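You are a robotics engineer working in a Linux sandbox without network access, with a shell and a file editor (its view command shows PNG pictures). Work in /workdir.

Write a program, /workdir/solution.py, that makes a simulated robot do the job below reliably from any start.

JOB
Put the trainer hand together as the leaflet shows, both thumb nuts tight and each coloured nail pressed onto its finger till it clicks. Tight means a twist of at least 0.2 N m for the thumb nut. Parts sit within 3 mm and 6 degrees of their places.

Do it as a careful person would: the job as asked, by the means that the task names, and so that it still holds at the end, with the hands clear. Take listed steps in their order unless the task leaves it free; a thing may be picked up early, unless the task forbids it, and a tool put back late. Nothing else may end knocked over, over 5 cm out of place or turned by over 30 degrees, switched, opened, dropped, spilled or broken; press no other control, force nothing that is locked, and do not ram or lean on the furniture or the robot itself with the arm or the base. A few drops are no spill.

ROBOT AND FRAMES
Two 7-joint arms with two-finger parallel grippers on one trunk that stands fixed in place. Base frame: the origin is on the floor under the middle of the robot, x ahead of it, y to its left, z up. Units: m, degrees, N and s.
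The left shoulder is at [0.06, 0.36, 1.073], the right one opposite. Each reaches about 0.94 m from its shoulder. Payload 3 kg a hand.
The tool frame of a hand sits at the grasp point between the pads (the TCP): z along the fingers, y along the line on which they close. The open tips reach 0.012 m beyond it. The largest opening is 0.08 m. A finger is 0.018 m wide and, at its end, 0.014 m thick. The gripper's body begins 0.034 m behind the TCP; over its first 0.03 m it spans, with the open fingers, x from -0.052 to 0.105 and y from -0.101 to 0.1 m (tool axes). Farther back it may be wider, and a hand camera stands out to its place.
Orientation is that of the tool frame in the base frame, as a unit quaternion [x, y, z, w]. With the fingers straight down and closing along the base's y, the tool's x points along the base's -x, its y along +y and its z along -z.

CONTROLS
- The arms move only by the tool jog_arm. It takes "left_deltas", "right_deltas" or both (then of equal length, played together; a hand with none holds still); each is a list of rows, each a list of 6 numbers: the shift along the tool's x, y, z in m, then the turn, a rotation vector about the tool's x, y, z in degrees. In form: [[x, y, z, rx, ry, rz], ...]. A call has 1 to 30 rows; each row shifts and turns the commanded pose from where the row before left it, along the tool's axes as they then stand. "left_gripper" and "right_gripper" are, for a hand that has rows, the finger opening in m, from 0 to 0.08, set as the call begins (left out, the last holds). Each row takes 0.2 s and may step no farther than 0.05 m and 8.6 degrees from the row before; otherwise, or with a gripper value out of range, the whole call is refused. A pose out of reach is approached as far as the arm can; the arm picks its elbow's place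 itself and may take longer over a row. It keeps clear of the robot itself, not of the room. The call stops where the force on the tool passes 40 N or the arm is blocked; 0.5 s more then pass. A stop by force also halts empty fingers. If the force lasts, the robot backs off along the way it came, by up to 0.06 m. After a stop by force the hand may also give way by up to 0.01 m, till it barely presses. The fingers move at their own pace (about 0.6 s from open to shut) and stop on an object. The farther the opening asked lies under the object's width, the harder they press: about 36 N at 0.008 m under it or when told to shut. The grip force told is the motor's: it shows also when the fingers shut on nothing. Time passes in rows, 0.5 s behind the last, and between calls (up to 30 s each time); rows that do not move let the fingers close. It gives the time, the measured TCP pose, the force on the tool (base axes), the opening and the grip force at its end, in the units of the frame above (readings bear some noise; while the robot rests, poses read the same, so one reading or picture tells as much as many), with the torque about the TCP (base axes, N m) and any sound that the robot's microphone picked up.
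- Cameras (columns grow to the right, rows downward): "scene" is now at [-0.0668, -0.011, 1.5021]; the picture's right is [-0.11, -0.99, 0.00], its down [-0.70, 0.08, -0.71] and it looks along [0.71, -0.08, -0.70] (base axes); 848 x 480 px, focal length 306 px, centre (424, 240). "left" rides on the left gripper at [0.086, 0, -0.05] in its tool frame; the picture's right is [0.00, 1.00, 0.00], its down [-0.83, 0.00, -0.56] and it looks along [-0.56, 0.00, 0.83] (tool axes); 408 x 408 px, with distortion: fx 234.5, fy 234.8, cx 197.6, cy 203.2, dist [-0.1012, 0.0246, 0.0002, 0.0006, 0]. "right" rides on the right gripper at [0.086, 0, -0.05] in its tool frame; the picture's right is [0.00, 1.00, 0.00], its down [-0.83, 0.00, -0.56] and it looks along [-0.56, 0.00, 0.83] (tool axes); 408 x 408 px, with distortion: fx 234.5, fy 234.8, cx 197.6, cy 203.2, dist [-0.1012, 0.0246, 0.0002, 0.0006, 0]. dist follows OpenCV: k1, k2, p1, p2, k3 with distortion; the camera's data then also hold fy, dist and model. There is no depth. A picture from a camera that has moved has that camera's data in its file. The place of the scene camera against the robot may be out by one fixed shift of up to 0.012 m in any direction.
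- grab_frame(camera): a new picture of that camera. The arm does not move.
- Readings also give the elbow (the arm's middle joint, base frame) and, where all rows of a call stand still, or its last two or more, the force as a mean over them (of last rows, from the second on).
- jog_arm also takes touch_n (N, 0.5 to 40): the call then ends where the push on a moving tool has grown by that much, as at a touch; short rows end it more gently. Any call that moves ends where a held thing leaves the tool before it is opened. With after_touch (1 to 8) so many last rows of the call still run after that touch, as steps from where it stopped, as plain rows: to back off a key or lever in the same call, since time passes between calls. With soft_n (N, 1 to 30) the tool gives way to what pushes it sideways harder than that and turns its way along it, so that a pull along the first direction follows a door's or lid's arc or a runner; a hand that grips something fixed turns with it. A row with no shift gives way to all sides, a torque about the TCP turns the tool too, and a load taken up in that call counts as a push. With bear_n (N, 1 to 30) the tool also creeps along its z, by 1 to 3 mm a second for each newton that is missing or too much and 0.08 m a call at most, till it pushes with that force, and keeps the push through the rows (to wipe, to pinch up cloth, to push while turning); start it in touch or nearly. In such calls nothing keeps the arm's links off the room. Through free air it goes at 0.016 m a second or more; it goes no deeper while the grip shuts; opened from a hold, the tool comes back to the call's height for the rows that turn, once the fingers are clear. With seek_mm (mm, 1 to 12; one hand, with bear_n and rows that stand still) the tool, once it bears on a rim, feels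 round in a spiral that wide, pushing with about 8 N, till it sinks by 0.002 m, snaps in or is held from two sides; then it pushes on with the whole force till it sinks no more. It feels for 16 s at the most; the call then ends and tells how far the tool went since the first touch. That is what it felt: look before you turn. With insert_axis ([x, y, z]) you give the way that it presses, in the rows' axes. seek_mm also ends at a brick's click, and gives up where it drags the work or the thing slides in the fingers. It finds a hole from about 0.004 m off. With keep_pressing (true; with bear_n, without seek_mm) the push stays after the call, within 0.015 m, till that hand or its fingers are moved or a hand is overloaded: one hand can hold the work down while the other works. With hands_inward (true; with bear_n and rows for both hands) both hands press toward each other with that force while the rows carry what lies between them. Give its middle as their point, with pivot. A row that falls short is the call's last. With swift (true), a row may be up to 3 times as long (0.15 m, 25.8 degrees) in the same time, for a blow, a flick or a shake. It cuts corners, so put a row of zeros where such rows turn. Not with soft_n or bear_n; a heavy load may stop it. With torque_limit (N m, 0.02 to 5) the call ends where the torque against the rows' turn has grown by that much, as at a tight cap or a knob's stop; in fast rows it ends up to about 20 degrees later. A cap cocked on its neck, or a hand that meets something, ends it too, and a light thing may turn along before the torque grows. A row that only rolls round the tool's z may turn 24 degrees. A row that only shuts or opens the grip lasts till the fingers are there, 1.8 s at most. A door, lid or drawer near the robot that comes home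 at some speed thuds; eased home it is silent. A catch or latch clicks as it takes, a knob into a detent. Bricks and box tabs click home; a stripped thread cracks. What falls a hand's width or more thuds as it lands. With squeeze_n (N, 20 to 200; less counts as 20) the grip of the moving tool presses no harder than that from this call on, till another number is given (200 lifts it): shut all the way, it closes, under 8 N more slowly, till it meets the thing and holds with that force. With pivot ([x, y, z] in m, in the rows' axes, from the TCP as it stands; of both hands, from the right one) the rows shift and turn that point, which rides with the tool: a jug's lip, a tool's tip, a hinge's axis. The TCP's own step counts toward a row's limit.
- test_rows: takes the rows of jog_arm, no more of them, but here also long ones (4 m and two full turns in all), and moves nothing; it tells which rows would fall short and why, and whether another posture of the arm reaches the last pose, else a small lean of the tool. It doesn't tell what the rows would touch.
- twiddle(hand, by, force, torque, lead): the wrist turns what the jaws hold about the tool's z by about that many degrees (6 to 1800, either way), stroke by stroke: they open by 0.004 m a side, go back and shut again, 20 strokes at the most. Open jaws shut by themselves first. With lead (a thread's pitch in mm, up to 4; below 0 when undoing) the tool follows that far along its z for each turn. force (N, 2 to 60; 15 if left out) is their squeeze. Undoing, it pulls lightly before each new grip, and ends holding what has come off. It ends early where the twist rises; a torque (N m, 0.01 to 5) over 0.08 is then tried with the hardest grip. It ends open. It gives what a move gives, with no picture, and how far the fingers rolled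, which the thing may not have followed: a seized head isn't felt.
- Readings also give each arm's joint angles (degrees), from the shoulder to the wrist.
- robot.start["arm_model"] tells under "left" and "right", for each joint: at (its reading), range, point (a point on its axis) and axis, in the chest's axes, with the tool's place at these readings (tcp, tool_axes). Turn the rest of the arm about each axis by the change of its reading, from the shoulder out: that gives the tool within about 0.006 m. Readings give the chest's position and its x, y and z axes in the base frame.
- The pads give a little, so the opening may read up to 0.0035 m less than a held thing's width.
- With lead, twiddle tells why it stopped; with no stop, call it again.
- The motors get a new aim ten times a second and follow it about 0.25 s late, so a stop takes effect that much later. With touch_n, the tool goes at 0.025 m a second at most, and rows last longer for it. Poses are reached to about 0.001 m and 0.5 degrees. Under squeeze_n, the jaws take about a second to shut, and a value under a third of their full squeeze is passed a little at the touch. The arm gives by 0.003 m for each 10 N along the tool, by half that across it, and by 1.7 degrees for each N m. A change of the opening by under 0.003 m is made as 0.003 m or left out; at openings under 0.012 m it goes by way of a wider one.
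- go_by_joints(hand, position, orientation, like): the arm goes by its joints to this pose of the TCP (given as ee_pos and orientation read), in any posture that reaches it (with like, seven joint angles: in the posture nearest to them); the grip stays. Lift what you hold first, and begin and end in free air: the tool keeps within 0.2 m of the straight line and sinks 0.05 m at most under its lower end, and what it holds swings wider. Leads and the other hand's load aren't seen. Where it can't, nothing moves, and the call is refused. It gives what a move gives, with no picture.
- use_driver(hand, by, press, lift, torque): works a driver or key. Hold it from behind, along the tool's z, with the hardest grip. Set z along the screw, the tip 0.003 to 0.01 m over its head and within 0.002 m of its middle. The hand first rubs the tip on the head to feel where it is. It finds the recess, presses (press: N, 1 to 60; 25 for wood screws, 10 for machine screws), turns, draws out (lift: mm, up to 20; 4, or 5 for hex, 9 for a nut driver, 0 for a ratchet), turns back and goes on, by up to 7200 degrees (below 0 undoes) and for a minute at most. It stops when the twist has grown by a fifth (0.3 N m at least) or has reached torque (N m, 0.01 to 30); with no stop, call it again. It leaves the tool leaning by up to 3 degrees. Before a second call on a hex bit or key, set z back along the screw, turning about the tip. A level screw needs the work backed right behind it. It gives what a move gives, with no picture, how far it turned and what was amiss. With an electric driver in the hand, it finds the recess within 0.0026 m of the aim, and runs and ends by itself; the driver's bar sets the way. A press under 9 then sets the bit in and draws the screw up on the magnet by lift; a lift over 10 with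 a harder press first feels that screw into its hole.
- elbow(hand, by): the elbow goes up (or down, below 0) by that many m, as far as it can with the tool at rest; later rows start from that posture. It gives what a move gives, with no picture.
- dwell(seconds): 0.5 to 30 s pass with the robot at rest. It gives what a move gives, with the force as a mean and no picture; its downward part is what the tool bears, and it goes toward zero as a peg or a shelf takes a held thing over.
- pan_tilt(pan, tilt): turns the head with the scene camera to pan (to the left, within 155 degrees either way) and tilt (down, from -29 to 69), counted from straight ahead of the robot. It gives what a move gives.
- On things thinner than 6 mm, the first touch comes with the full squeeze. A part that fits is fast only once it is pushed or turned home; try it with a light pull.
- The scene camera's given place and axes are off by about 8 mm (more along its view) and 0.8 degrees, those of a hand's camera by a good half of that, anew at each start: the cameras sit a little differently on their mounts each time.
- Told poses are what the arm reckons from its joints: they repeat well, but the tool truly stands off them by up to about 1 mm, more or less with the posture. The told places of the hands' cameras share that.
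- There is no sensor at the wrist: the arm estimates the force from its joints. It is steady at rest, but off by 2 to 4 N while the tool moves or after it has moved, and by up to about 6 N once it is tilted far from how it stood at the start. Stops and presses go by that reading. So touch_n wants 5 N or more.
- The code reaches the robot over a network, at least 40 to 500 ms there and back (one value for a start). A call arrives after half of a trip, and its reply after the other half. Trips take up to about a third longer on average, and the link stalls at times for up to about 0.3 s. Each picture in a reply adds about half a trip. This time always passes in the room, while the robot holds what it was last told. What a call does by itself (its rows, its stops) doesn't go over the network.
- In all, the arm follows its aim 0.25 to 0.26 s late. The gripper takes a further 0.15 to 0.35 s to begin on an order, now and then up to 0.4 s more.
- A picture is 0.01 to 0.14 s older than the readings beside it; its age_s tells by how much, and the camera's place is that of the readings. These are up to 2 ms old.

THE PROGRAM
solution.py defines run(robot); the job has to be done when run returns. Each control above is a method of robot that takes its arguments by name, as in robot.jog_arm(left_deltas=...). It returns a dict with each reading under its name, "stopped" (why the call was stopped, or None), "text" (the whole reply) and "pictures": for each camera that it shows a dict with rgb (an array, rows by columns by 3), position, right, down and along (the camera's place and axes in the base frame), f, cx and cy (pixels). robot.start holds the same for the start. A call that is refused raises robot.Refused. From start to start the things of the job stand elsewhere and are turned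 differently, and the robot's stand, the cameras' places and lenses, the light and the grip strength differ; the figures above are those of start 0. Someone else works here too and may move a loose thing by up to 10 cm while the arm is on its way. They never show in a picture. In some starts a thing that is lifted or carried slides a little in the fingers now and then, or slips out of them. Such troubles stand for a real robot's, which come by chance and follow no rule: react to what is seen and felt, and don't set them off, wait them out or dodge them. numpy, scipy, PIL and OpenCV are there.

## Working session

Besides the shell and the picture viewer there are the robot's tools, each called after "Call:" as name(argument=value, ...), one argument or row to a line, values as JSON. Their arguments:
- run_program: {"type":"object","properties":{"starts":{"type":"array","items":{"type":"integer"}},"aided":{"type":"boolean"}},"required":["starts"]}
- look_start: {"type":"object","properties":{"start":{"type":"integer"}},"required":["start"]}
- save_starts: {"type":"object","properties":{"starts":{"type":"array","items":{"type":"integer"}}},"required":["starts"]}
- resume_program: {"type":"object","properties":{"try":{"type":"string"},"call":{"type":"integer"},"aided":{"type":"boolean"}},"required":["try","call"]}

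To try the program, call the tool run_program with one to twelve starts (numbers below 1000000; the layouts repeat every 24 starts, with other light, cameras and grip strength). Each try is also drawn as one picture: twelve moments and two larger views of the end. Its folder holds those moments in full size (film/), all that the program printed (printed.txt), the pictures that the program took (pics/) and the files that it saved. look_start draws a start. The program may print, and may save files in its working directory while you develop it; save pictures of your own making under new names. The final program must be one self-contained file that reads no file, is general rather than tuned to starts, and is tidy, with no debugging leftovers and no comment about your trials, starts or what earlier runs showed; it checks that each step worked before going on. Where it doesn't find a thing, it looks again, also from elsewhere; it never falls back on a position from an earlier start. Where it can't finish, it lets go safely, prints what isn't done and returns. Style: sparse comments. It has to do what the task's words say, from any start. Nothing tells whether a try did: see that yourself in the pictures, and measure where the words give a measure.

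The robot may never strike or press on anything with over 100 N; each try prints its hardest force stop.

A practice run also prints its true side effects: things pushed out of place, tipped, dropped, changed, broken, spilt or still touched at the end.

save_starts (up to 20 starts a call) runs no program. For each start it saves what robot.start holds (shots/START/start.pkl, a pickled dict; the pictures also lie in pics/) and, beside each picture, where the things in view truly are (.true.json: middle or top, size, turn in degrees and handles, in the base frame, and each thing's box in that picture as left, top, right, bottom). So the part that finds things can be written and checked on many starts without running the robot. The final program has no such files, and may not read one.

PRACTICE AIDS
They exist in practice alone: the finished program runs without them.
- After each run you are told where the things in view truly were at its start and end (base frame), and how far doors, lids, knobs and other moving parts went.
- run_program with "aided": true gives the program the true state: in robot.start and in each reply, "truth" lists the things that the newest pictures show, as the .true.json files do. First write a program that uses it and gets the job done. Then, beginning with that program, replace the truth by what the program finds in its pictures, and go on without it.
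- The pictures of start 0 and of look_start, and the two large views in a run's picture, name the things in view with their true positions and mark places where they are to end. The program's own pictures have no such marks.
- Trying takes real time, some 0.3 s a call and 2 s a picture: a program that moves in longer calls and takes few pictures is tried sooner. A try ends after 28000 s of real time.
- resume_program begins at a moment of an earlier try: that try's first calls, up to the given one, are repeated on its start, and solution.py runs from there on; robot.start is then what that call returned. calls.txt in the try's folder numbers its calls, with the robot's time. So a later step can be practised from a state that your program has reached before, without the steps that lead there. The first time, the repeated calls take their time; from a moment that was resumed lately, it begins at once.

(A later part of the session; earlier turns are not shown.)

View /workdir/tmp/m.png

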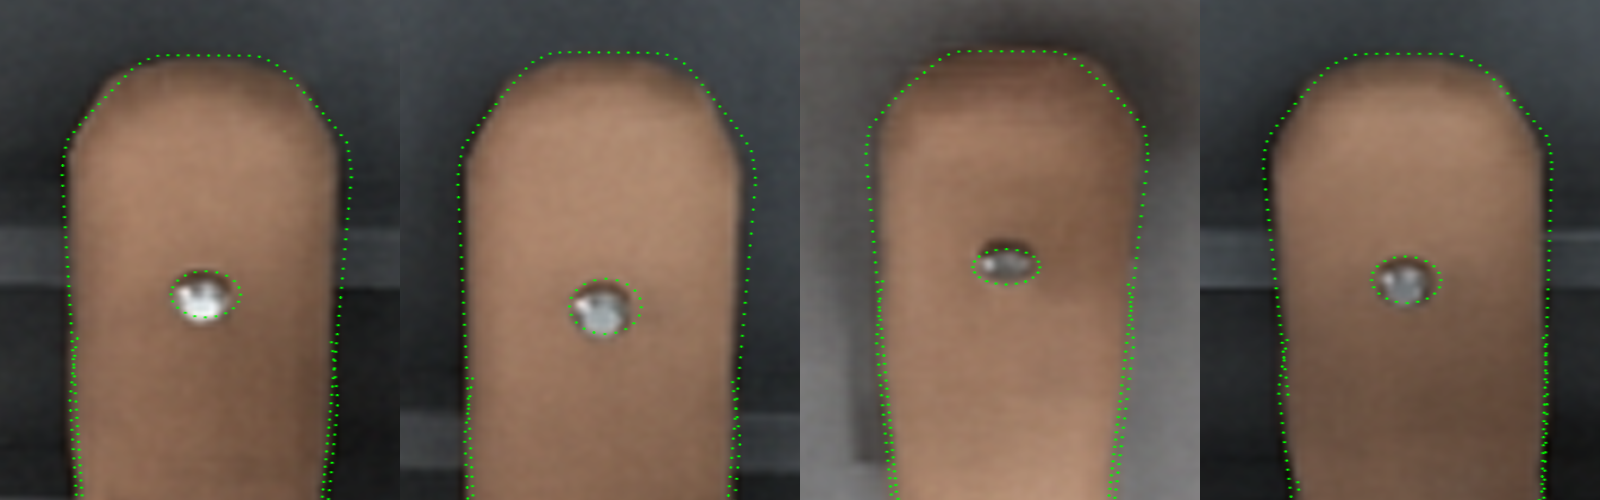

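```bash
cd /workdir && wc -l src/*.py && cat mk.sh && cat src/00_head.py src/10_shapes.py src/12_parts.py
```

```text
   81 src/00_head.py
   69 src/10_shapes.py
  104 src/12_parts.py
  301 src/20_vision.py
  109 src/30_search.py
  117 src/32_scene.py
  129 src/40_arm.py
  308 src/50_plan.py
  203 src/60_moves.py
  326 src/70_job.py
 1747 total
#!/bin/bash
# mk.sh [dev files...] : build solution.py
cd /workdir; cat src/*.py "$@" > solution.py; python3 -m py_compile solution.py && wc -l solution.py
"""Assembles the trainer hand: cushion, palm, fingers, back, cuff, thumb nuts, nails."""
import functools
import itertools
from dataclasses import dataclass

import cv2
import numpy as np
from scipy import ndimage
from scipy.optimize import linear_sum_assignment
from scipy.spatial import ConvexHull
from scipy.spatial.transform import Rotation

MM = 0.001
X, Y, Z = np.eye(3)
TABLE = 0.74  # the datum for heights; each arm feels how far off it its own readings are


# ---------------------------------------------------------------- poses

def pose(at=(0, 0, 0), rot=None):
    T = np.eye(4)
    T[:3, 3] = at
    if rot is not None:
        T[:3, :3] = rot
    return T


def turn(axis, degrees):
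    return pose(rot=Rotation.from_rotvec(np.radians(degrees) * np.asarray(axis, float)).as_matrix())


def inv(T):
    return pose(-T[:3, :3].T @ T[:3, 3], T[:3, :3].T)


def put(T, points):
    return np.asarray(points) @ T[:3, :3].T + T[:3, 3]


def exp(d):
    return pose(d[:3], Rotation.from_rotvec(d[3:]).as_matrix())


def log(T):
    return np.r_[T[:3, 3], Rotation.from_matrix(T[:3, :3]).as_rotvec()]


def apart(A, B):
    """Distance in m and angle in degrees between two poses."""
    d = log(inv(A) @ B)
    return np.linalg.norm(d[:3]), np.degrees(np.linalg.norm(d[3:]))


def unit(v):
    return v / max(np.linalg.norm(v), 1e-12)


def heading(v):
    return np.degrees(np.arctan2(v[..., 1], v[..., 0]))


def wrap(degrees):
    return (degrees + 180) % 360 - 180


def raised(T, dz):
    return pose((0, 0, dz)) @ T


def flat(x, y, z, yaw=0):
    """A level pose, given in mm and degrees."""
    return pose(np.array([x, y, z]) * MM) @ turn(Z, yaw)


def about(point, T):
    return pose(point) @ T @ pose(-np.asarray(point))


def sigmas(mm, degrees):
    return np.r_[np.ones(3) * np.asarray(mm) * MM, np.radians(np.ones(3) * np.asarray(degrees))]


# ---------------------------------------------------------------- shapes (unions of convex pieces, sizes in mm)

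def circle(r, at=(0, 0), n=24):
    a = np.arange(n) * 2 * np.pi / n
    return np.c_[at[0] + r * np.cos(a), at[1] + r * np.sin(a)]


def oblong(x0, x1, y0, y1):
    return np.array([[x0, y0], [x1, y0], [x1, y1], [x0, y1]], float)


def prism(outline, z0, z1, corner=0.0, bevel=0.0):
    """A convex counter-clockwise outline, extruded, with rounded corners and bevelled edges."""
    outline = np.asarray(outline, float)
    rings = []
    steps = [(bevel, 0), (0.3 * bevel, 0.3 * bevel), (0, bevel)] if bevel else [(0, 0)]
    for inset, rise in steps:
        ring = outline
        if corner:
            ring = []
            for a, b, c in zip(np.roll(outline, 1, 0), outline, np.roll(outline, -1, 0)):
                m, n = (unit(np.array([e[1], -e[0]])) for e in (b - a, c - b))
                centre = b - corner * (m + n) / (1 + m @ n)
                ring += [centre + (corner - inset) * unit(m + (n - m) * t) for t in np.linspace(0, 1, 5)]
        rings += [np.c_[ring, np.full(len(ring), z)] for z in (z0 + rise, z1 - rise)]
    return np.vstack(rings)


def box(x0, x1, y0, y1, z0, z1):
    return prism(oblong(x0, x1, y0, y1), z0, z1)


class Solid:
    """A convex piece, as corners and as half-spaces."""

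    def __init__(self, corners):
        self.corners = np.asarray(corners) * MM
        planes = np.unique(ConvexHull(self.corners).equations.round(6), axis=0)
        self.normals, self.offsets = planes[:, :3], -planes[:, 3]
        self.centre = (self.corners.min(0) + self.corners.max(0)) / 2
        self.radius = np.linalg.norm(self.corners - self.centre, axis=1).max()

    def pierce(self, origins, directions, grown=0.0):
        """Where rays enter and leave; they miss where the first lies behind the second."""
        room = self.offsets + grown - origins @ self.normals.T
        rate = np.atleast_2d(directions) @ self.normals.T
        rate = np.where(np.abs(rate) < 1e-9, 1e-9, rate)
        t = room / rate
        return np.where(rate < 0, t, -np.inf).max(1), np.where(rate > 0, t, np.inf).min(1)


class Shape:
    """pieces show the part's colour, extras don't.

    holes are (x, y, z, radius, facing), with a negative radius for the rim of a coloured face. pinches are
    (x, y, z, closing direction, width, cost). rests are the turns about x in which the part can lie.
    """

    def __init__(self, colour, pieces, holes=(), extras=(), pinches=(), rests=(0, 180), spins=(0,)):
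        self.colour, self.pinches, self.rests, self.spins = colour, pinches, rests, spins
        self.pieces = [Solid(p) for p in pieces]
        self.extras = [Solid(p) for p in extras]
        self.solids = self.pieces + self.extras
        self.holes = [(np.array(h[:3]) * MM, h[3] * MM, h[4]) for h in holes]
        self.points = np.vstack([p.corners for p in self.pieces])
        self.corners = np.vstack([p.corners for p in self.solids])
        self.centre = (self.points.min(0) + self.points.max(0)) / 2
        self.radius = np.linalg.norm(self.corners - self.centre, axis=1).max()


# ---------------------------------------------------------------- the kit
# Frames: base and plates at the front stud with y toward the wrist, fingers at the eye and nails at the socket
# with x toward the tip; z = 0 is the underside.

STUD_GAP = 56
STUD_TOPS = (69, 74)
CUSHION_Z, PALM_Z, FINGER_Z, BACK_Z, BACK_TOP = 14, 23.7, 33.8, 45, 55.5
PIN_TOP, PEG_FROM_TIP, BED_Z, CUFF_DEPTH, THREAD = 43.2, 14.2, 10.4, 16.35, 6.5

# The leaflet: pin, heading, length, half width and nail of each finger.
DIGITS = {'thumb': ((-45.6, 3.6), -151, 68, 10.3, 'purple'),
          'little finger': ((33, -32), -69, 66, 8.85, 'blue'),
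          'middle finger': ((-11, -32), -97, 96, 8.85, 'teal'),
          'index finger': ((-33, -32), -111, 82, 8.85, 'red'),
          'ring finger': ((11, -32), -83, 82, 8.85, 'yellow')}
ANY_SIDE = (0, 90, 180, -90)


def rod(x, y, radius, z0, z1):
    return prism(circle(radius, (x, y), 12), z0, z1)


def base_shape():
    cradles = []
    for pin, angle, length, half, _ in DIGITS.values():
        T, w = pose((*pin, 0)) @ turn(Z, angle) @ pose((length - 18, 0, 0)), half + 3.45
        walls = [(-w, w, 33.2), (-w, 2.35 - w, 40), (w - 2.35, w, 40)]
        cradles += [put(T, box(-4.6, 4.6, y0, y1, CUSHION_Z, top)) for y0, y1, top in walls]
    studs = [rod(0, y, 2.9, CUSHION_Z, top) for y, top in zip((0, STUD_GAP), STUD_TOPS)]
    return Shape('cradle', cradles, extras=[box(-112, 88, -142, 78, 0, CUSHION_Z)] + studs, rests=(0,))


def board_shape(rails, stands=()):
    extras = [box(-122, 122, y - 2.5, y + 2.5, 8, 15) for y in rails] + [box(x - 4, x + 4, -88, -70, 8, 20) for x in stands]
    return Shape('board', [box(-134, 134, -114.5, 114.5, 0, 8)], extras=extras, rests=(0,))


def plate(height, bevel):
    return [prism(oblong(-26.1, 26.1, 10, 74), 0, height, 7.8, bevel),
            prism([(-26.1, 38), (-54.3, 5), (-38, -39.7), (39.8, -39.7), (43, -2.2), (26.1, 38)], 0, height, 7.8, bevel)]


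def stud_holes(height):
    return [(0, y, z, 3.45, facing) for y in (0, STUD_GAP) for z, facing in ((height, 1), (0, -1))]


def wrist_pinches(z):
    return [(0, y, z, X, 52.2, cost) for y, cost in ((47, 3), (52, 0), (57, 0), (62, 0.6), (68, 4))]


def palm_shape():
    block = [prism(oblong(-25.3, 25.3, 10, 73), 8, 21.2, 3, 1.5),
             prism([(-25.3, 36), (-31.4, 10), (-31.4, -19), (39.1, -19), (39.1, -5), (25.3, 36)], 8, 21.2, 3, 1.5)]
    pins = [rod(*d[0], 2.5, 10, 19.5) for d in DIGITS.values()]
    return Shape('skin', plate(10.2, 2.4) + block, stud_holes(21.2), pins, wrist_pinches(7.5))


def finger_shape(length, half):
    bed = np.vstack([prism(oblong(20, length - 3.5, -half, half), 0, BED_Z, 4.5, 4.4),
                     prism(oblong(20, length, 3.6 - half, half - 3.6), 1.65, BED_Z, 2.6, 2.5)])
    pieces = [prism(circle(7.5), 0, 10.5), box(0, 16, -5.1, 5.1, 0, 10.5), bed,
              prism(oblong(11.9, length - 22.3, -half, half), 0, 13.7, 4.5, 4.4)]
    peg, middle = length - PEG_FROM_TIP, length / 2 - 2
    holes = [(0, 0, 10.5, 3.2, 1), (0, 0, 0, 3.2, -1), (peg, 0, 11.6, 2.1, 1)]
    pinches = [(x, 0, 7.5, Y, 2 * half, abs(x - middle) / 12) for x in middle + np.arange(-21, 29, 7) if 17 < x < length - 14]
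    pinches += [(x, 0, 6.85, Z, 13.7, abs(x - middle) / 12) for x in middle + np.arange(-21, 22, 7) if 17 < x < length - 26]
    return Shape('skin', pieces, holes, [rod(peg, 0, 1.75, BED_Z, 12.8)], pinches, ANY_SIDE)


def cuff_shape():
    pieces = [box(-29.8, 29.8, -14, 14, 16.35, 20.75), box(-29.8, -27.3, -14, 14, 0, 20.75), box(27.3, 29.8, -14, 14, 0, 20.75)]
    pinches = [(0, 0, 12, X, 59.6, 0), (0, 0, 18.55, Y, 28, 3)]
    return Shape('pink', pieces, [(0, 0, 20.75, 3.6, 1), (0, 0, 16.35, 3.6, -1)], (), pinches, ANY_SIDE, (0, 180))


def nut_shape():
    pinches = [(0, 0, 9, turn(Z, angle)[:3, 0], 25.2, 0) for angle in range(0, 180, 15)] + [(0, 0, 7, Z, 14, 1)]
    holes = [(0, 0, 13.5, 3, 1), (0, 0, 13.5, -12.7, 1), (0, 0, 0, 3, -1), (0, 0, 3.8, -12.7, -1)]
    return Shape('brass', [prism(circle(12.85, n=32), 3.8, 13.5)], holes, [rod(0, 0, 7, 0, 3.8)], pinches, (0, 90, 180), range(0, 360, 30))


def nail_shape(colour):
    stations = [(-10.3, 2.8, 3.1), (-9.5, 4.7, 3.5), (-7, 6.9, 4.6), (-2, 7.5, 5.2), (6, 7.6, 5.5),
                (12, 6.9, 5.4), (16, 5.4, 4.4), (18.4, 3.4, 3.8), (20, 0.9, 3.4)]
    section = [(0.83, 0), (1, 0.3), (1, 0.65), (0.88, 0.85), (0.27, 1)]
    corners = [(x, side * half * y, top * z) for x, half, top in stations for y, z in section for side in (1, -1)]
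    pinches = [(-8, 0, 1.8, Y, 15, 6), (2, 0, 1.8, Y, 15.2, 0), (12.5, 0, 1.8, Y, 15.2, 6), (4, 0, 2.75, Z, 5.5, 0)]
    return Shape(colour, [corners], [(0, 0, 0, 1.8, -1)], (), pinches, ANY_SIDE)


BASE = base_shape()
BOARDS = [board_shape((12.5, 83)), board_shape((12, 43.5), range(-100, 101, 50))]
CUSHION = Shape('plum', [prism(oblong(-28, 28, -36.3, 73.7), 0, 9.2, 5.7, 3.4)], stud_holes(9.2),
                pinches=[(0, y, 4.6, X, 56, abs(y - 24) / 20) for y in (-20, 0, 20, 24, 28, 32, 36, 56)])
CRADLE = Shape('cradle', [box(-4.6, 4.6, -12.3, 12.3, CUSHION_Z, 40)], pinches=[(0, 0, 25, X, 9.2, 0)])
PROBE = Shape(None, [box(-12, 12, -18, 18, 0, 10)])
PALM = palm_shape()
BACK = Shape('skin', plate(10.05, 3.9), stud_holes(10.05), pinches=wrist_pinches(5))
CUFF = cuff_shape()
NUT = nut_shape()
FINGERS = {(length, half): finger_shape(length, half) for _, _, length, half, _ in DIGITS.values()}
NAILS = {d[4]: nail_shape(d[4]) for d in DIGITS.values()}
```

```bash
cd /workdir && cat src/20_vision.py src/30_search.py
```

```text
# ---------------------------------------------------------------- pictures

# Direction (degrees), tolerance, least and greatest strength of (log R/G, log B/G).
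COLOURS = {
    'skin': (-41, 19, 0.15, 0.62), 'brass': (-76, 16, 0.28, 9), 'cradle': (41, 22, 0.12, 0.42),
    'plum': (29, 16, 0.30, 9), 'pink': (31, 16, 0.33, 9), 'board': (135, 50, 0.045, 0.35),
    'purple': (63, 15, 0.42, 9), 'blue': (115, 20, 0.40, 9), 'red': (8, 14, 0.50, 9),
    'teal': (178, 24, 0.35, 9), 'yellow': (-84, 13, 0.45, 9)}


def likeness(rgb, colour):
    angle, spread, least, most = COLOURS[colour]
    q = np.log(np.maximum(rgb, 0) + 5)
    u, v = q[..., 0] - q[..., 1], q[..., 2] - q[..., 1]
    strength = np.hypot(u, v)
    off = np.abs(wrap(np.degrees(np.arctan2(v, u)) - angle))
    terms = [(spread - off) / (0.6 * spread), (strength - least) / (0.6 * least), (most - strength) / (0.3 * most)]
    return np.clip(0.5 + np.min(terms, 0), 0, 1)


def tint(rgb, colour):
    if colour == 'board':
        return -rgb.mean(-1) / 2
    a = np.radians(COLOURS[colour][0])
    return np.cos(a) * (rgb[..., 0] - rgb[..., 1]) + np.sin(a) * (rgb[..., 2] - rgb[..., 1])


def sample(image, uv):
    uv = np.asarray(uv, np.float32)
    flat = uv.reshape(-1, uv.shape[-2], 2)
    out = cv2.remap(image, flat, None, cv2.INTER_LINEAR, borderMode=cv2.BORDER_REPLICATE)
    return out.reshape(uv.shape[:-1] + image.shape[2:])


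def jaws(gap):
    """Convex pieces of the two gripper fingers in the tool frame."""
    g = gap / MM / 2
    parts = [box(-9.5, 9.5, g, g + 15, -5, 12.5),
             np.vstack([box(-10, 10, g + 8, g + 16, -5, -5), box(-11, 11, g + 17, g + 26, -22, -22)]),
             box(-11, 11, g + 11, g + 27, -40, -21)]
    return [p * MM * (1, side, 1) for p in parts for side in (1, -1)]


def camera_pose(picture):
    axes = np.stack([picture[k] for k in ('right', 'down', 'along')], 1)
    return pose(picture['position'], Rotation.from_matrix(axes).as_matrix())


class Eye:
    """What has been learnt about one hand and its camera."""

    def __init__(self, on_tool):
        self.on_tool = on_tool
        self.mount, self.datum = np.eye(4), np.eye(4)
        self.white = np.ones(3, np.float32)


class View:
    def __init__(self, eye, picture, gap):
        self.eye, self.gap, self.raw = eye, gap, picture['rgb']
        self.told = camera_pose(picture)
        self.focal = np.array([picture['f'], picture.get('fy', picture['f'])])
        self.middle = np.array([picture['cx'], picture['cy']])
        self.dist = np.array(picture.get('dist', np.zeros(5)), float)
        self.size = np.array(self.raw.shape[1::-1])
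        self.refresh()

    def refresh(self):
        self.rgb = self.raw.astype(np.float32) / self.eye.white
        self.maps = {}
        hidden = np.zeros(self.raw.shape[:2], np.uint8)
        body = box(-25, 22, -100, 100, -50, -35) * MM
        to_camera = inv(self.eye.on_tool @ self.eye.mount)
        for piece in jaws(self.gap) + [body]:
            cv2.fillPoly(hidden, [self.polygon(put(to_camera, piece))], 1)
        hidden = cv2.dilate(hidden, np.ones((5, 5), np.uint8))
        hidden[:3], hidden[-3:], hidden[:, :3], hidden[:, -3:] = 1, 1, 1, 1
        self.open = 1 - hidden.astype(np.float32)

    @property
    def camera(self):
        return self.eye.datum @ self.told @ self.eye.mount

    def pixels(self, P):
        p = P[..., :2] / np.maximum(P[..., 2:], 1e-3)
        x, y = p[..., 0], p[..., 1]
        k1, k2, p1, p2, k3 = self.dist
        r = np.minimum(x * x + y * y, 3.0)
        bent = np.stack([x * k + 2 * p1 * x * y + p2 * (r + 2 * x * x),
                         y * k + p1 * (r + 2 * y * y) + 2 * p2 * x * y], -1)
        return np.clip(bent * self.focal + self.middle, -5000, 5000)

    def project(self, points):
        return self.pixels(put(inv(self.camera), points))

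    def polygon(self, P, scale=1):
        ring = P[hull(P)]
        t = np.linspace(0, 1, 6, endpoint=False)[:, None]
        dense = ring[:, None] * (1 - t) + np.roll(ring, -1, 0)[:, None] * t
        return np.round(self.pixels(dense.reshape(-1, 3)) * scale).astype(np.int32)

    def on_plane(self, uv, z):
        K = np.array([[self.focal[0], 0, self.middle[0]], [0, self.focal[1], self.middle[1]], [0, 0, 1]])
        n = cv2.undistortPoints(np.asarray(uv, float).reshape(-1, 1, 2), K, self.dist).reshape(-1, 2)
        C = self.camera
        rays = np.c_[n, np.ones(len(n))] @ C[:3, :3].T
        return C[:3, 3] + rays * ((z - C[2, 3]) / np.minimum(rays[:, 2], -1e-3))[:, None]

    def shows(self, colour):
        if colour not in self.maps:
            self.maps[colour] = likeness(cv2.GaussianBlur(self.rgb, (0, 0), 0.8), colour).astype(np.float32)
        return self.maps[colour]

    def plan(self, image, xs, ys, z):
        """The image as it falls on a level plane, and where that is in sight."""
        grid = np.stack(np.meshgrid(xs, ys, [z], indexing='ij'), -1)[:, :, 0]
        return sample(image, self.project(grid)), self.sees(grid)

    def sees(self, points):
        P = put(inv(self.camera), points)
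        return (sample(self.open, self.pixels(P)) > 0.9) & (P[..., 2] > 0.02)

    def cover(self, things):
        mask = np.zeros(self.raw.shape[:2], np.uint8)
        for solids, T in things:
            M = inv(self.camera) @ T
            for solid in solids:
                P = put(M, solid.corners)
                if P[:, 2].min() > 0.02:
                    cv2.fillPoly(mask, [self.polygon(P, 8)], 1, shift=3)
        return mask


def hull(P):
    flat = (P[:, :2] / np.maximum(P[:, 2:], 1e-3)).astype(np.float32)
    return cv2.convexHull(flat, returnPoints=False)[:, 0]


def outline(view, shape, M, spacing=2.5):
    """Points of the shape on its silhouette and hole rims, with the direction along the edge."""
    polygons, found = [], []
    for solid in shape.pieces:
        piece = solid.corners
        P = put(M, piece)
        if P[:, 2].min() < 0.004:
            continue
        order = hull(P)
        ring = piece[order]
        flat = P[order, :2] / P[order, 2:] * view.focal
        edge = np.roll(flat, -1, 0) - flat
        length = np.maximum(np.linalg.norm(edge, axis=1), 1e-9)
        start = np.r_[0, np.cumsum(length)]
        s = np.arange(0.5, start[-1], max(spacing, start[-1] / 400))
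        i = np.searchsorted(start, s) - 1
        t = ((s - start[i]) / length[i])[:, None]
        along = np.roll(ring, -1, 0) - ring
        normal = np.c_[edge[:, 1], -edge[:, 0]] / length[:, None]
        polygons.append((normal, (normal * flat).sum(1)))
        found.append((ring[i] + t * along[i], along[i], flat[i] + t * edge[i] + 1.2 * normal[i]))
    points, tangents, rims = [np.zeros((0, 3))], [np.zeros((0, 3))], [np.zeros(0, bool)]
    for k, (p, along, outside) in enumerate(found):
        free = np.ones(len(p), bool)
        for j, (normal, offset) in enumerate(polygons):
            if j != k:
                free &= (outside @ normal.T - offset).max(1) > 0
        points.append(p[free])
        tangents.append(along[free])
        rims.append(np.zeros(free.sum(), bool))
    lens = inv(M)[:3, 3]
    for centre, radius, facing in shape.holes:
        if facing * unit(lens - centre)[2] > 0.35 and put(M, centre)[2] > 0.02:
            ring = np.c_[circle(1, n=20), np.zeros(20)]
            points.append(centre + radius * ring)
            tangents.append(facing * np.cross(Z, ring))
            rims.append(np.ones(20, bool))
    return np.vstack(points), np.vstack(tangents), np.concatenate(rims)


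def masked(P, rim, colour, others):
    """Which points (camera frame) lie behind other things, or before things of the same colour."""
    hidden = np.zeros(len(P), bool)
    depth = np.linalg.norm(P, axis=1)
    rays = P / depth[:, None]
    for shape, M in others:
        lens = inv(M)[:3, 3]
        for solid in shape.solids:
            centre = put(M, solid.centre)
            near = np.flatnonzero(~hidden & (centre @ centre - (rays @ centre) ** 2 < (solid.radius + 0.002) ** 2))
            if len(near):
                alike = shape.colour == colour and solid in shape.pieces
                enter, leave = solid.pierce(lens, rays[near] @ M[:3, :3], 1.2 * MM * alike)
                behind = enter < depth[near] - (5 if alike else 2) * MM
                hidden[near] = (enter < leave) & (leave > 0) & (behind | (alike & ~rim[near]))
    return hidden


def edges(view, shape, M, reach, others):
    """Looks across the predicted outline for the real edge; M takes the shape into the camera frame."""
    points, tangents, rim = outline(view, shape, M)
    P = put(M, points)
    if not len(P):
        return None
    keep = (sample(view.open, view.pixels(P)) > 0.9) & (P[:, 2] > 0.02)
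    keep[keep] = ~masked(P[keep], rim[keep], shape.colour, others)
    if not keep.any():
        return None
    points, tangents, rim, P = (a[keep] for a in (points, tangents, rim, P))
    uv, per_mm = view.pixels(P), view.focal[0] * MM / P[:, 2]
    tangents = tangents / np.maximum(np.linalg.norm(tangents, axis=1), 1e-12)[:, None]
    along = view.pixels(P + 1e-5 * tangents @ M[:3, :3].T) - uv
    normal = np.c_[along[:, 1], -along[:, 0]] / np.maximum(np.linalg.norm(along, axis=1), 1e-12)[:, None]
    span = np.clip(reach * per_mm, 2, 30)[:, None]
    s = np.arange(-np.ceil(span.max()) - 4, np.ceil(span.max()) + 4.01, 0.5)
    line = uv[:, None] + s[:, None] * normal[:, None]
    rgb = sample(view.rgb, line)
    like = ndimage.uniform_filter1d(sample(view.shows(shape.colour), line), 3, 1)
    inner, outer = np.roll(like, 5, 1), np.roll(like, -5, 1)
    light = ndimage.uniform_filter1d(rgb.mean(2), 9, 1) + 15
    slope = -ndimage.gaussian_filter1d(tint(rgb, shape.colour), 1.6, 1, order=1)
    weight = inner * (1 - outer)
    if rim.any():
        slope[rim] = ndimage.gaussian_filter1d(tint(rgb[rim], shape.colour) + rgb[rim].mean(2) / 2, 1.4, 1, order=1) * -1
        weight[rim] = inner[rim] * (np.abs(s) <= np.maximum(2.5 * per_mm[rim, None], 2))
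    peak = (slope >= np.roll(slope, 1, 1)) & (slope > np.roll(slope, -1, 1)) & (np.abs(s) <= span)
    peak &= (weight > 0.3) & (slope > np.where(rim, 0.03, 0.008)[:, None] * light)
    peak &= sample(view.open, line) > 0.9
    merit = peak * np.sqrt(np.abs(slope)) * weight / (1 + (s / (0.8 * span)) ** 2)
    k = np.clip(merit.argmax(1), 1, len(s) - 2)
    i = np.arange(len(k))
    a, b, c = slope[i, k - 1], slope[i, k], slope[i, k + 1]
    shift = s[k] + 0.25 * np.clip((a - c) / np.minimum(a - 2 * b + c, -1e-9), -1, 1)
    hit = merit[i, k] > 0
    return dict(count=len(hit), points=points[hit], normal=normal[hit], rim=rim[hit], span=span[hit, 0],
                grain=np.maximum(0.8, 0.4 * per_mm[hit]), target=(uv + shift[:, None] * normal)[hit])


def misfit(view, M, seen):
    """Edge distances in pixels, and their derivatives by the shape's pose and by the camera's."""
    p, n = seen['points'], seen['normal']
    P = put(M, p)
    uv = view.pixels(P + 1e-6 * np.eye(4, 3)[:, None])
    g = ((uv[:3] - uv[3]) * n).sum(2).T / 1e-6
    local = g @ M[:3, :3]
    return ((uv[3] - seen['target']) * n).sum(1), np.c_[local, np.cross(p, local)], -np.c_[g, np.cross(P, g)]


class Fit:
    """The pose T of a rigid set of shapes, refined on the edges in some views.

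    sigma ties it to the pose given, about the pivot. A held set is fitted in the tool frame; with mounts, the cameras are fitted too.
    score is the share of the outline in sight that was found, count the number of its points, holes the rims found.
    """

    def __init__(self, members, T, views, sigma, reaches, others=(), pivot=None, held=False, mounts=False):
        self.shape, prior = members[0][0], T
        C = pose(self.shape.centre if pivot is None else pivot)
        eyes = list({id(v.eye): v.eye for v in views}.values()) if mounts else []
        slack = np.zeros((len(views), 6))
        loose = sigmas(0.35, 0.07) * (1 if len(views) > 1 and not held else 0.01)
        ties = 1 / np.concatenate([sigma] + [loose] * len(views) + [sigmas(7, 0.8)] * len(eyes)) ** 2

        def lens(k):
            eye = views[k].eye
            return inv(eye.on_tool @ eye.mount if held else views[k].camera @ exp(slack[k]))

        for reach in reaches:
            seen = []
            for k, view in enumerate(views):
                L = lens(k)
                around = [(s, (inv(view.camera) if held else L) @ P) for s, P in others]
                for i, (shape, offset) in enumerate(members):
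                    rest = [(s, L @ T @ P) for j, (s, P) in enumerate(members) if j != i]
                    found = edges(view, shape, L @ T @ offset, reach, around + rest)
                    if found:
                        found['points'] = put(offset, found['points'])
                        seen.append((k, found))
            for width in (1.2, 0.7, 0.5):
                state = np.concatenate([log(inv(prior @ C) @ T @ C), slack.ravel()] + [log(e.mount) for e in eyes])
                H, g = np.diag(ties), ties * state
                for k, found in seen:
                    r, by_pose, by_camera = misfit(views[k], lens(k) @ T, found)
                    by_pose[:, 3:] -= np.cross(C[:3, 3], by_pose[:, :3])
                    blocks = [0, 1 + k] + ([1 + len(views) + eyes.index(views[k].eye)] if mounts else [])
                    J = np.hstack([by_pose] + [by_camera] * (len(blocks) - 1) + [r[:, None]])
                    w = np.where(found['rim'], 1.2, 0.6) / (found['grain'] * (1 + (r / (width * found['span'])) ** 2)) ** 2
                    bleed = J.T @ (w * ~found['rim'])
                    N = J.T @ (J * w[:, None]) - np.outer(bleed, bleed) / (w @ ~found['rim'] + 1 / 0.3 ** 2)
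                    index = (6 * np.array(blocks)[:, None] + np.arange(6)).ravel()
                    H[np.ix_(index, index)] += N[:-1, :-1]
                    g[index] += N[:-1, -1]
                d = -np.linalg.solve(H, g).reshape(-1, 6)
                T = T @ C @ exp(d[0]) @ inv(C)
                slack += d[1:1 + len(views)]
                for eye, change in zip(eyes, d[1 + len(views):]):
                    eye.mount = eye.mount @ exp(change)
        self.T, self.count = T, sum(found['count'] for _, found in seen)
        close = [np.exp(-0.5 * (misfit(views[k], lens(k) @ T, found)[0] / found['grain']) ** 2) for k, found in seen]
        self.score = sum(c.sum() for c in close) / max(self.count, 30)
        self.holes = sum(c[found['rim']].sum() for c, (_, found) in zip(close, seen)) / 20 / len(views)


# ---------------------------------------------------------------- finding things

CELL = 2 * MM
XS, YS = np.arange(0.46, 0.98, CELL), np.arange(-0.68, 0.68, CELL)
ALONE = np.eye(4)


def white_of(view):
    """The colour cast, taken from the commonest colour on the table top."""
    image, seen = view.plan(view.raw.astype(np.float32), np.arange(0.6, 0.9, 0.004), np.arange(-0.3, 0.3, 0.004), TABLE)
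    q = np.log(image[seen] + 5)
    q -= q[:, 1:2]
    mode = np.median(q, 0)
    for radius in (0.15, 0.08, 0.05, 0.04):
        mode = np.median(q[np.linalg.norm(q - mode, axis=1) < radius], 0)
    return np.exp(mode).astype(np.float32)


def front_edge(views):
    """The table's near edge as a line x = a * y + b: where the grey top gives way to the floor."""
    points = []
    for view in views:
        image, seen = view.plan(view.rgb, XS, YS, TABLE)
        q = np.log(cv2.blur(image, (5, 1)) + 5)
        beyond = seen & (np.hypot(q[..., 0] - q[..., 1], q[..., 2] - q[..., 1]) > 0.22)
        top = ndimage.minimum_filter1d(seen & ~beyond, 9, 0, origin=-4)
        rows, columns = np.nonzero(beyond[:-1] & top[1:] & (XS[:-1, None] < 0.66))
        points.append(np.c_[XS[rows + 1], YS[columns]])
    x, y = np.vstack(points).T
    lines = [(a, b) for a in np.arange(-0.16, 0.161, 0.01) for b in np.arange(0.47, 0.66, 0.002)]
    a, b = max(lines, key=lambda line: (np.abs(line[0] * y + line[1] - x) < 0.003).sum())
    near = np.abs(a * y + b - x) < 0.005
    return np.polyfit(y[near], x[near], 1) if near.sum() > 60 else None


def signs(view, colour, known):
    """1 where the view shows the colour, -1 where it doesn't, 0 where known things of that colour are."""
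    taken = view.cover([(shape.pieces, T) for shape, T in known if shape.colour == colour])
    return (2 * view.shows(colour) - 1) * (1 - cv2.dilate(taken, np.ones((3, 3), np.uint8))) * view.open


def stamp(things, size):
    image = np.zeros((2 * size + 1, 2 * size + 1), np.uint8)
    for shape, T in things:
        for solid in shape.pieces:
            ring = np.round((put(T, solid.corners)[:, 1::-1] / CELL + size) * 8).astype(np.int32)
            cv2.fillConvexPoly(image, cv2.convexHull(ring), 1, shift=3)
    return image


def hunt(members, views, heights, known, count, where, yaws=range(0, 360, 10), margin=4):
    """The likeliest level poses for a set of shapes, matched on plan views at some heights of its origin."""
    middle = members[0][0].centre * (1, 1, 0)
    size = int(max(np.abs(put(T, s.points) - middle).max() for s, T in members) * 1.42 / CELL) + margin + 1
    scores = np.zeros((len(heights), len(yaws), len(XS), len(YS)), np.float32)
    colours = {shape.colour for shape, _ in members}
    for colour in colours:
        alike = [(shape, T) for shape, T in members if shape.colour == colour]
        level = np.mean([put(T, shape.centre)[2] for shape, T in alike])
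        maps, kernels = [signs(view, colour, known) for view in views], []
        for yaw in yaws:
            inside = stamp([(shape, turn(Z, yaw) @ pose(-middle) @ T) for shape, T in alike], size)
            ring = cv2.dilate(inside, np.ones((2 * margin + 1,) * 2, np.uint8)) - cv2.dilate(inside, np.ones((3, 3), np.uint8))
            kernels.append((inside / inside.sum() - 0.6 * ring / ring.sum()).astype(np.float32))
        for k, z in enumerate(heights):
            plans = [view.plan(image, XS, YS, z + level) for view, image in zip(views, maps)]
            shown = sum((1 + image) * seen for image, seen in plans) / np.maximum(2 * sum(seen for _, seen in plans), 2)
            for j, kernel in enumerate(kernels):
                scores[k, j] += cv2.filter2D(shown.astype(np.float32), -1, kernel) / len(colours)
    scores *= where
    found = []
    for _ in range(count):
        k, j, row, column = np.unravel_index(scores.argmax(), scores.shape)
        if scores[k, j, row, column] < 0.08:
            break
        found.append(pose((XS[row], YS[column], heights[k])) @ turn(Z, yaws[j]) @ pose(-middle))
        similar = np.abs(wrap(2.0 * (np.array(yaws) - yaws[j]))) < 70
        scores[:, similar, max(row - 9, 0):row + 10, max(column - 9, 0):column + 10] = 0
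    return found


def level_sigmas(T, mm, degrees, tilt):
    return sigmas(mm, tilt + (degrees - tilt) * np.abs(T[2, :3]))


def judge(shape, T, views, others, reaches):
    """A fit with a merit by which rival shapes and poses can be compared; area is the colour it explains, in mm2."""
    fit = Fit([(shape, ALONE)], T, views, level_sigmas(T, 10, 20, 12), reaches, others)
    fit.area = 0
    for view in views:
        pixel = put(inv(view.camera) @ fit.T, shape.centre)[2] / view.focal[0] / MM
        fit.area += (signs(view, shape.colour, others) * view.cover([(shape.pieces, fit.T)])).sum() * pixel ** 2 / len(views)
    fit.merit = fit.score + 0.2 * fit.holes + 0.3 * np.log(max(fit.area, 1) / 100) + 0.04 * (fit.T[2, 2] > 0.7)
    return fit


def examine(shape, centre, yaw, views, others, reaches):
    """The best fit of a part near a place, over the ways in which it can lie."""
    poses = [pose(centre) @ turn(Z, yaw + flip) @ turn(X, rest) @ pose(-shape.centre)
             for rest in shape.rests for flip in ((0, 90, 180, 270) if shape is NUT else (0, 180))
             if not (flip and len(shape.spins) > 1 and rest % 180 == 0)]
    return max((judge(shape, T, views, others, reaches) for T in poses), key=lambda fit: fit.merit)


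def nearest_views(views, point, count=3):
    views = [view for view in views if view.sees(point[None])[0]]
    return sorted(views, key=lambda view: np.linalg.norm(view.camera[:3, 3] - point))[:count]
```

```bash
cd /workdir && cat src/32_scene.py src/40_arm.py
```

```text
class Part:
    """seat is where it belongs, in the frame of the base; entry how far above that it meets its stud or pin."""

    def __init__(self, name, shape, seat, entry):
        self.name, self.shape, self.seat, self.entry = name, shape, seat, entry * MM
        self.T = self.last = None
        self.mounted, self.tried = False, []

    def put_at(self, T):
        twin = Part(self.name, self.shape, self.seat, self.entry / MM)
        twin.T = T
        return twin

    @property
    def centre(self):
        return put(self.T, self.shape.centre)

    @property
    def family(self):
        return self.shape.colour, self.shape in FINGERS.values()


def kit():
    """The leaflet's steps in their order, each with its parts."""
    def on_studs(name, shape, z, stud=None):
        top = STUD_TOPS[1 if stud is None else stud] - (CUFF_DEPTH if shape is CUFF else 0)
        return Part(name, shape, flat(0, STUD_GAP * (stud or 0), z), top - z)

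    fingers, nails = [], []
    for name, (pin, angle, length, half, colour) in DIGITS.items():
        seat = flat(*pin, FINGER_Z, angle)
        fingers.append(Part(name, FINGERS[length, half], seat, PIN_TOP - FINGER_Z))
        nails.append(Part(colour + ' nail', NAILS[colour], seat @ flat(length - PEG_FROM_TIP, 0, BED_Z + 0.6), 2))
    return [[on_studs('cushion', CUSHION, CUSHION_Z)], [on_studs('palm', PALM, PALM_Z)], fingers,
            [on_studs('back', BACK, BACK_Z)], [on_studs('cuff', CUFF, BACK_TOP - CUFF_DEPTH, 1)],
            [on_studs('front nut', NUT, BACK_TOP, 0), on_studs('rear nut', NUT, BACK_TOP + 4.4, 1)], nails]


class Scene:
    """What is known of the table and the things on it."""

    def __init__(self):
        self.edge, self.base, self.boards = None, None, []
        self.steps = kit()
        self.parts = [part for step in self.steps for part in step]

    def assembly(self):
        return [(BASE, ALONE)] + [(part.shape, part.seat) for part in self.parts if part.mounted]

    def loose(self, *without):
        return [(part.shape, part.T) for part in self.parts if part.T is not None and not part.mounted and part not in without]

    def things(self, *without):
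        built = [] if self.base is None else [(shape, self.base @ seat) for shape, seat in self.assembly()]
        return built + self.boards + self.loose(*without)

    def around(self, point, shape, *without):
        return [(s, T) for s, T in self.things(*without) if s.colour != 'board'
                and np.linalg.norm(put(T, s.centre) - point) < s.radius + shape.radius + 0.02]

    def top(self):
        return XS[:, None] > (np.polyval(self.edge, YS) - 0.01 if self.edge is not None else 0.55 + 0 * YS)

    def find_base(self, views):
        members = self.assembly()
        fits = [Fit(members, T, views, sigmas((20, 20, 8), (1, 1, 10)), (14, 10, 7, 5, 3, 2))
                for T in hunt(members, views, [TABLE], [], 4, self.top(), margin=6)]
        best = max(fits, key=lambda fit: fit.score, default=None)
        if best is None or best.score < 0.42:
            return False
        self.base = pose((*best.T[:2, 3], TABLE)) @ turn(Z, heading(best.T[:3, 0]))
        return True

    def find_boards(self, views):
        self.boards = []
        for shape, side in zip(BOARDS, (1, -1)):
            where = self.top() & (side * (YS - self.base[1, 3]) > 0.15)
            for T in hunt([(shape, ALONE)], views, [TABLE], [], 1, where, range(-120, -55, 4), 8):
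                near = nearest_views(views, T[:3, 3], 4)
                fit = Fit([(shape, ALONE)], T, near, sigmas((20, 20, 0.1), (0.01, 0.01, 10)), (14, 9, 5, 3, 2), self.things())
                self.boards.append((shape, fit.T))

    def weigh(self, part, T, centre, views, *without):
        near = nearest_views(views, centre)
        if near:
            fit = examine(part.shape, centre, heading(T[:3, 0]), near, self.around(centre, part.shape, *without), (9, 6, 4, 2.5, 1.8))
            if fit.score > 0.3 and fit.area > 60 and TABLE - 0.004 < put(fit.T, part.shape.centre)[2] < TABLE + 0.1:
                return fit
        return None

    def find_parts(self, views, wanted):
        """Looks for these parts all over the table, large ones first."""
        for part in wanted:
            part.T = None
        for part in sorted(wanted, key=lambda part: -part.shape.radius):
            yaws = [0] if part.shape is NUT else range(0, 360 if part.shape in (PALM, BACK) else 180, 12)
            heights = TABLE + np.array([0.002, 0.018, 0.042])
            sites = hunt([(part.shape, ALONE)], views, heights, self.things(), 3, self.top(), yaws)
            fits = [self.weigh(part, T, put(T, part.shape.centre), views) for T in sites]
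            best = max(filter(None, fits), key=lambda fit: fit.merit, default=None)
            if best:
                part.T = best.T
        for family in {part.family for part in wanted}:
            self.tell_apart([part for part in wanted if part.family == family], views)

    def tell_apart(self, parts, views):
        found = [part for part in parts if part.T is not None]
        if len({part.shape for part in parts}) < 2 or not found:
            return
        fits = [[self.weigh(part, site.T, site.centre, views, site) for site in found] for part in parts]
        for part in parts:
            part.T = None
        for i, j in zip(*linear_sum_assignment([[-fit.merit if fit else 0 for fit in row] for row in fits])):
            if fits[i][j]:
                parts[i].T = fits[i][j].T

# ---------------------------------------------------------------- arms

DOWN = pose(rot=np.diag([-1.0, 1, -1]))
STILL = [0.0] * 6


class Trouble(Exception):
    """A step went wrong in a way that a new look and a new try may mend."""


class Lost(Exception):
    """A part can't be found or can't be taken."""


def tilt_of(T):
    """The rotation vector that leans a downward tool into T's direction."""
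    z = T[..., :3, 2]
    axis = np.cross(-Z, z)
    size = np.linalg.norm(axis, axis=-1, keepdims=True)
    return axis / np.maximum(size, 1e-12) * np.arctan2(size, -z[..., 2:])


class Arm:
    """at is the measured pose of the tool, aim the commanded one."""

    def __init__(self, robot, side):
        self.robot, self.side = robot, side
        self.sign = 1 if side == 'left' else -1
        chest = pose(robot.start['chest position'], np.transpose(robot.start['chest axes']))
        self.shoulder = put(chest, robot.start['arm_model'][side]['point'][0])
        self.home = flat(500, 450 * self.sign, 980) @ DOWN
        self.eye = Eye(inv(self.told(robot.start)) @ camera_pose(robot.start['pictures'][side]))
        self.read(robot.start)
        self.aim, self.settled, self.load = self.at, 2, None

    def told(self, reply):
        return pose(reply[self.side + '_ee_pos'], Rotation.from_quat(reply[self.side + '_orientation']).as_matrix())

    def read(self, reply):
        self.at = self.eye.datum @ self.told(reply)
        self.gap, self.force = reply[self.side + '_finger_gap'], np.array(reply[self.side + '_force'])
        self.reply = reply

    def call(self, name, **arguments):
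        self.read(getattr(self.robot, name)(**arguments))
        return self.reply['stopped']

    def resync(self):
        self.aim, self.settled = self.at, 0

    def stance(self, T):
        """How far the arm stretches, the tool's yaw, and how far that is from the middle of the wrist's range."""
        z = T[..., :3, 2]
        wrist = T[..., :3, 3] - 0.207 * z - self.shoulder
        along = (wrist * z).sum(-1)
        stretch = np.hypot(along, np.linalg.norm(wrist - along[..., None] * z, axis=-1) - 0.088)
        middle = heading(wrist) - 45 * self.sign
        x = T[..., :3, 0]
        upright = x + (z - Z) * (x[..., 2:] / np.maximum(1 - z[..., 2:], 1e-6))
        twist = wrap(heading(-upright) - middle)
        return stretch, middle + twist, np.abs(twist)

    def reaches(self, T, spare=0.0):
        stretch, _, twist = self.stance(T)
        return (stretch < 0.706 - spare) & (twist < 150)

    def between(self, A, B, step, degrees=8.0):
        """Poses from A to B that turn the wrist the way round that its range allows."""
        a, b = (np.r_[T[:3, 3], tilt_of(T), self.stance(T)[1]] for T in (A, B))
        angle = np.hypot(b[6] - a[6], np.degrees(np.linalg.norm(b[3:6] - a[3:6])))
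        angle *= 1 + 0.4 * max(np.linalg.norm(a[3:6]), np.linalg.norm(b[3:6]))
        count = max(1, int(np.ceil(max(np.linalg.norm(b[:3] - a[:3]) / step, angle / degrees))))
        return [exp(s[:6]) @ turn(Z, s[6]) @ DOWN for s in np.linspace(a, b, count + 1)[1:]]

    def rows(self, goals, step):
        rows, T = [], self.aim
        for goal in goals:
            if rows:
                rows.append(STILL)
            for P in self.between(T, goal, step):
                d = log(inv(T) @ P)
                rows.append([float(v) for v in np.r_[d[:3], np.degrees(d[3:])]])
                T = P
        return rows

    def jog(self, rows, opening=None, **options):
        if opening is not None:
            options[self.side + '_gripper'] = float(np.clip(opening, 0, 0.08))
        stopped = self.call('jog_arm', **{self.side + '_deltas': rows}, **options)
        for row in rows:
            self.aim = self.aim @ exp(np.r_[row[:3], np.radians(row[3:])])
        if stopped or 'bear_n' in options:
            self.resync()
        if self.load and (self.gap < self.load.width - 0.005 or 'left the tool' in (stopped or '')):
            self.load = None
            raise Trouble('the part slipped out of the grip')
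        return stopped

    def go(self, *goals, step=0.045, opening=None, **options):
        """Moves through the goals; tells why it was stopped, if it was."""
        rows = self.rows(goals, step)
        for first in range(0, len(rows), 30):
            stopped = self.jog(rows[first:first + 30], opening, **options)
            if stopped:
                return stopped
        return None

    def fly(self, *goals, **options):
        """A move that ends in free air, where the measured pose also tells where the commanded one is."""
        stopped = self.go(*goals, **options)
        distance, angle = apart(self.aim, self.at)
        if stopped or distance > 0.006 or angle > 4:
            self.resync()
            raise Trouble(f'the {self.side} arm did not get there: {stopped or "it fell short"}')
        self.settled += 1
        self.aim = self.aim @ exp(log(inv(self.aim) @ self.at) / min(self.settled, 8))

    def set_jaws(self, opening):
        return self.jog([STILL], opening)

    def look(self):
        return View(self.eye, self.robot.grab_frame(camera=self.side)['pictures'][self.side], self.gap)

    def facing(self, rotation, target, distance, sideways=0.0):
        """The tool pose of this rotation whose camera sees the target from that distance, clear of the jaws."""
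        lens = self.eye.on_tool @ self.eye.mount
        ray = unit(np.array([np.tan(np.radians(sideways)), -0.1, 1]))
        return pose(target - rotation[:3, :3] @ put(lens, distance * ray), rotation[:3, :3])
```

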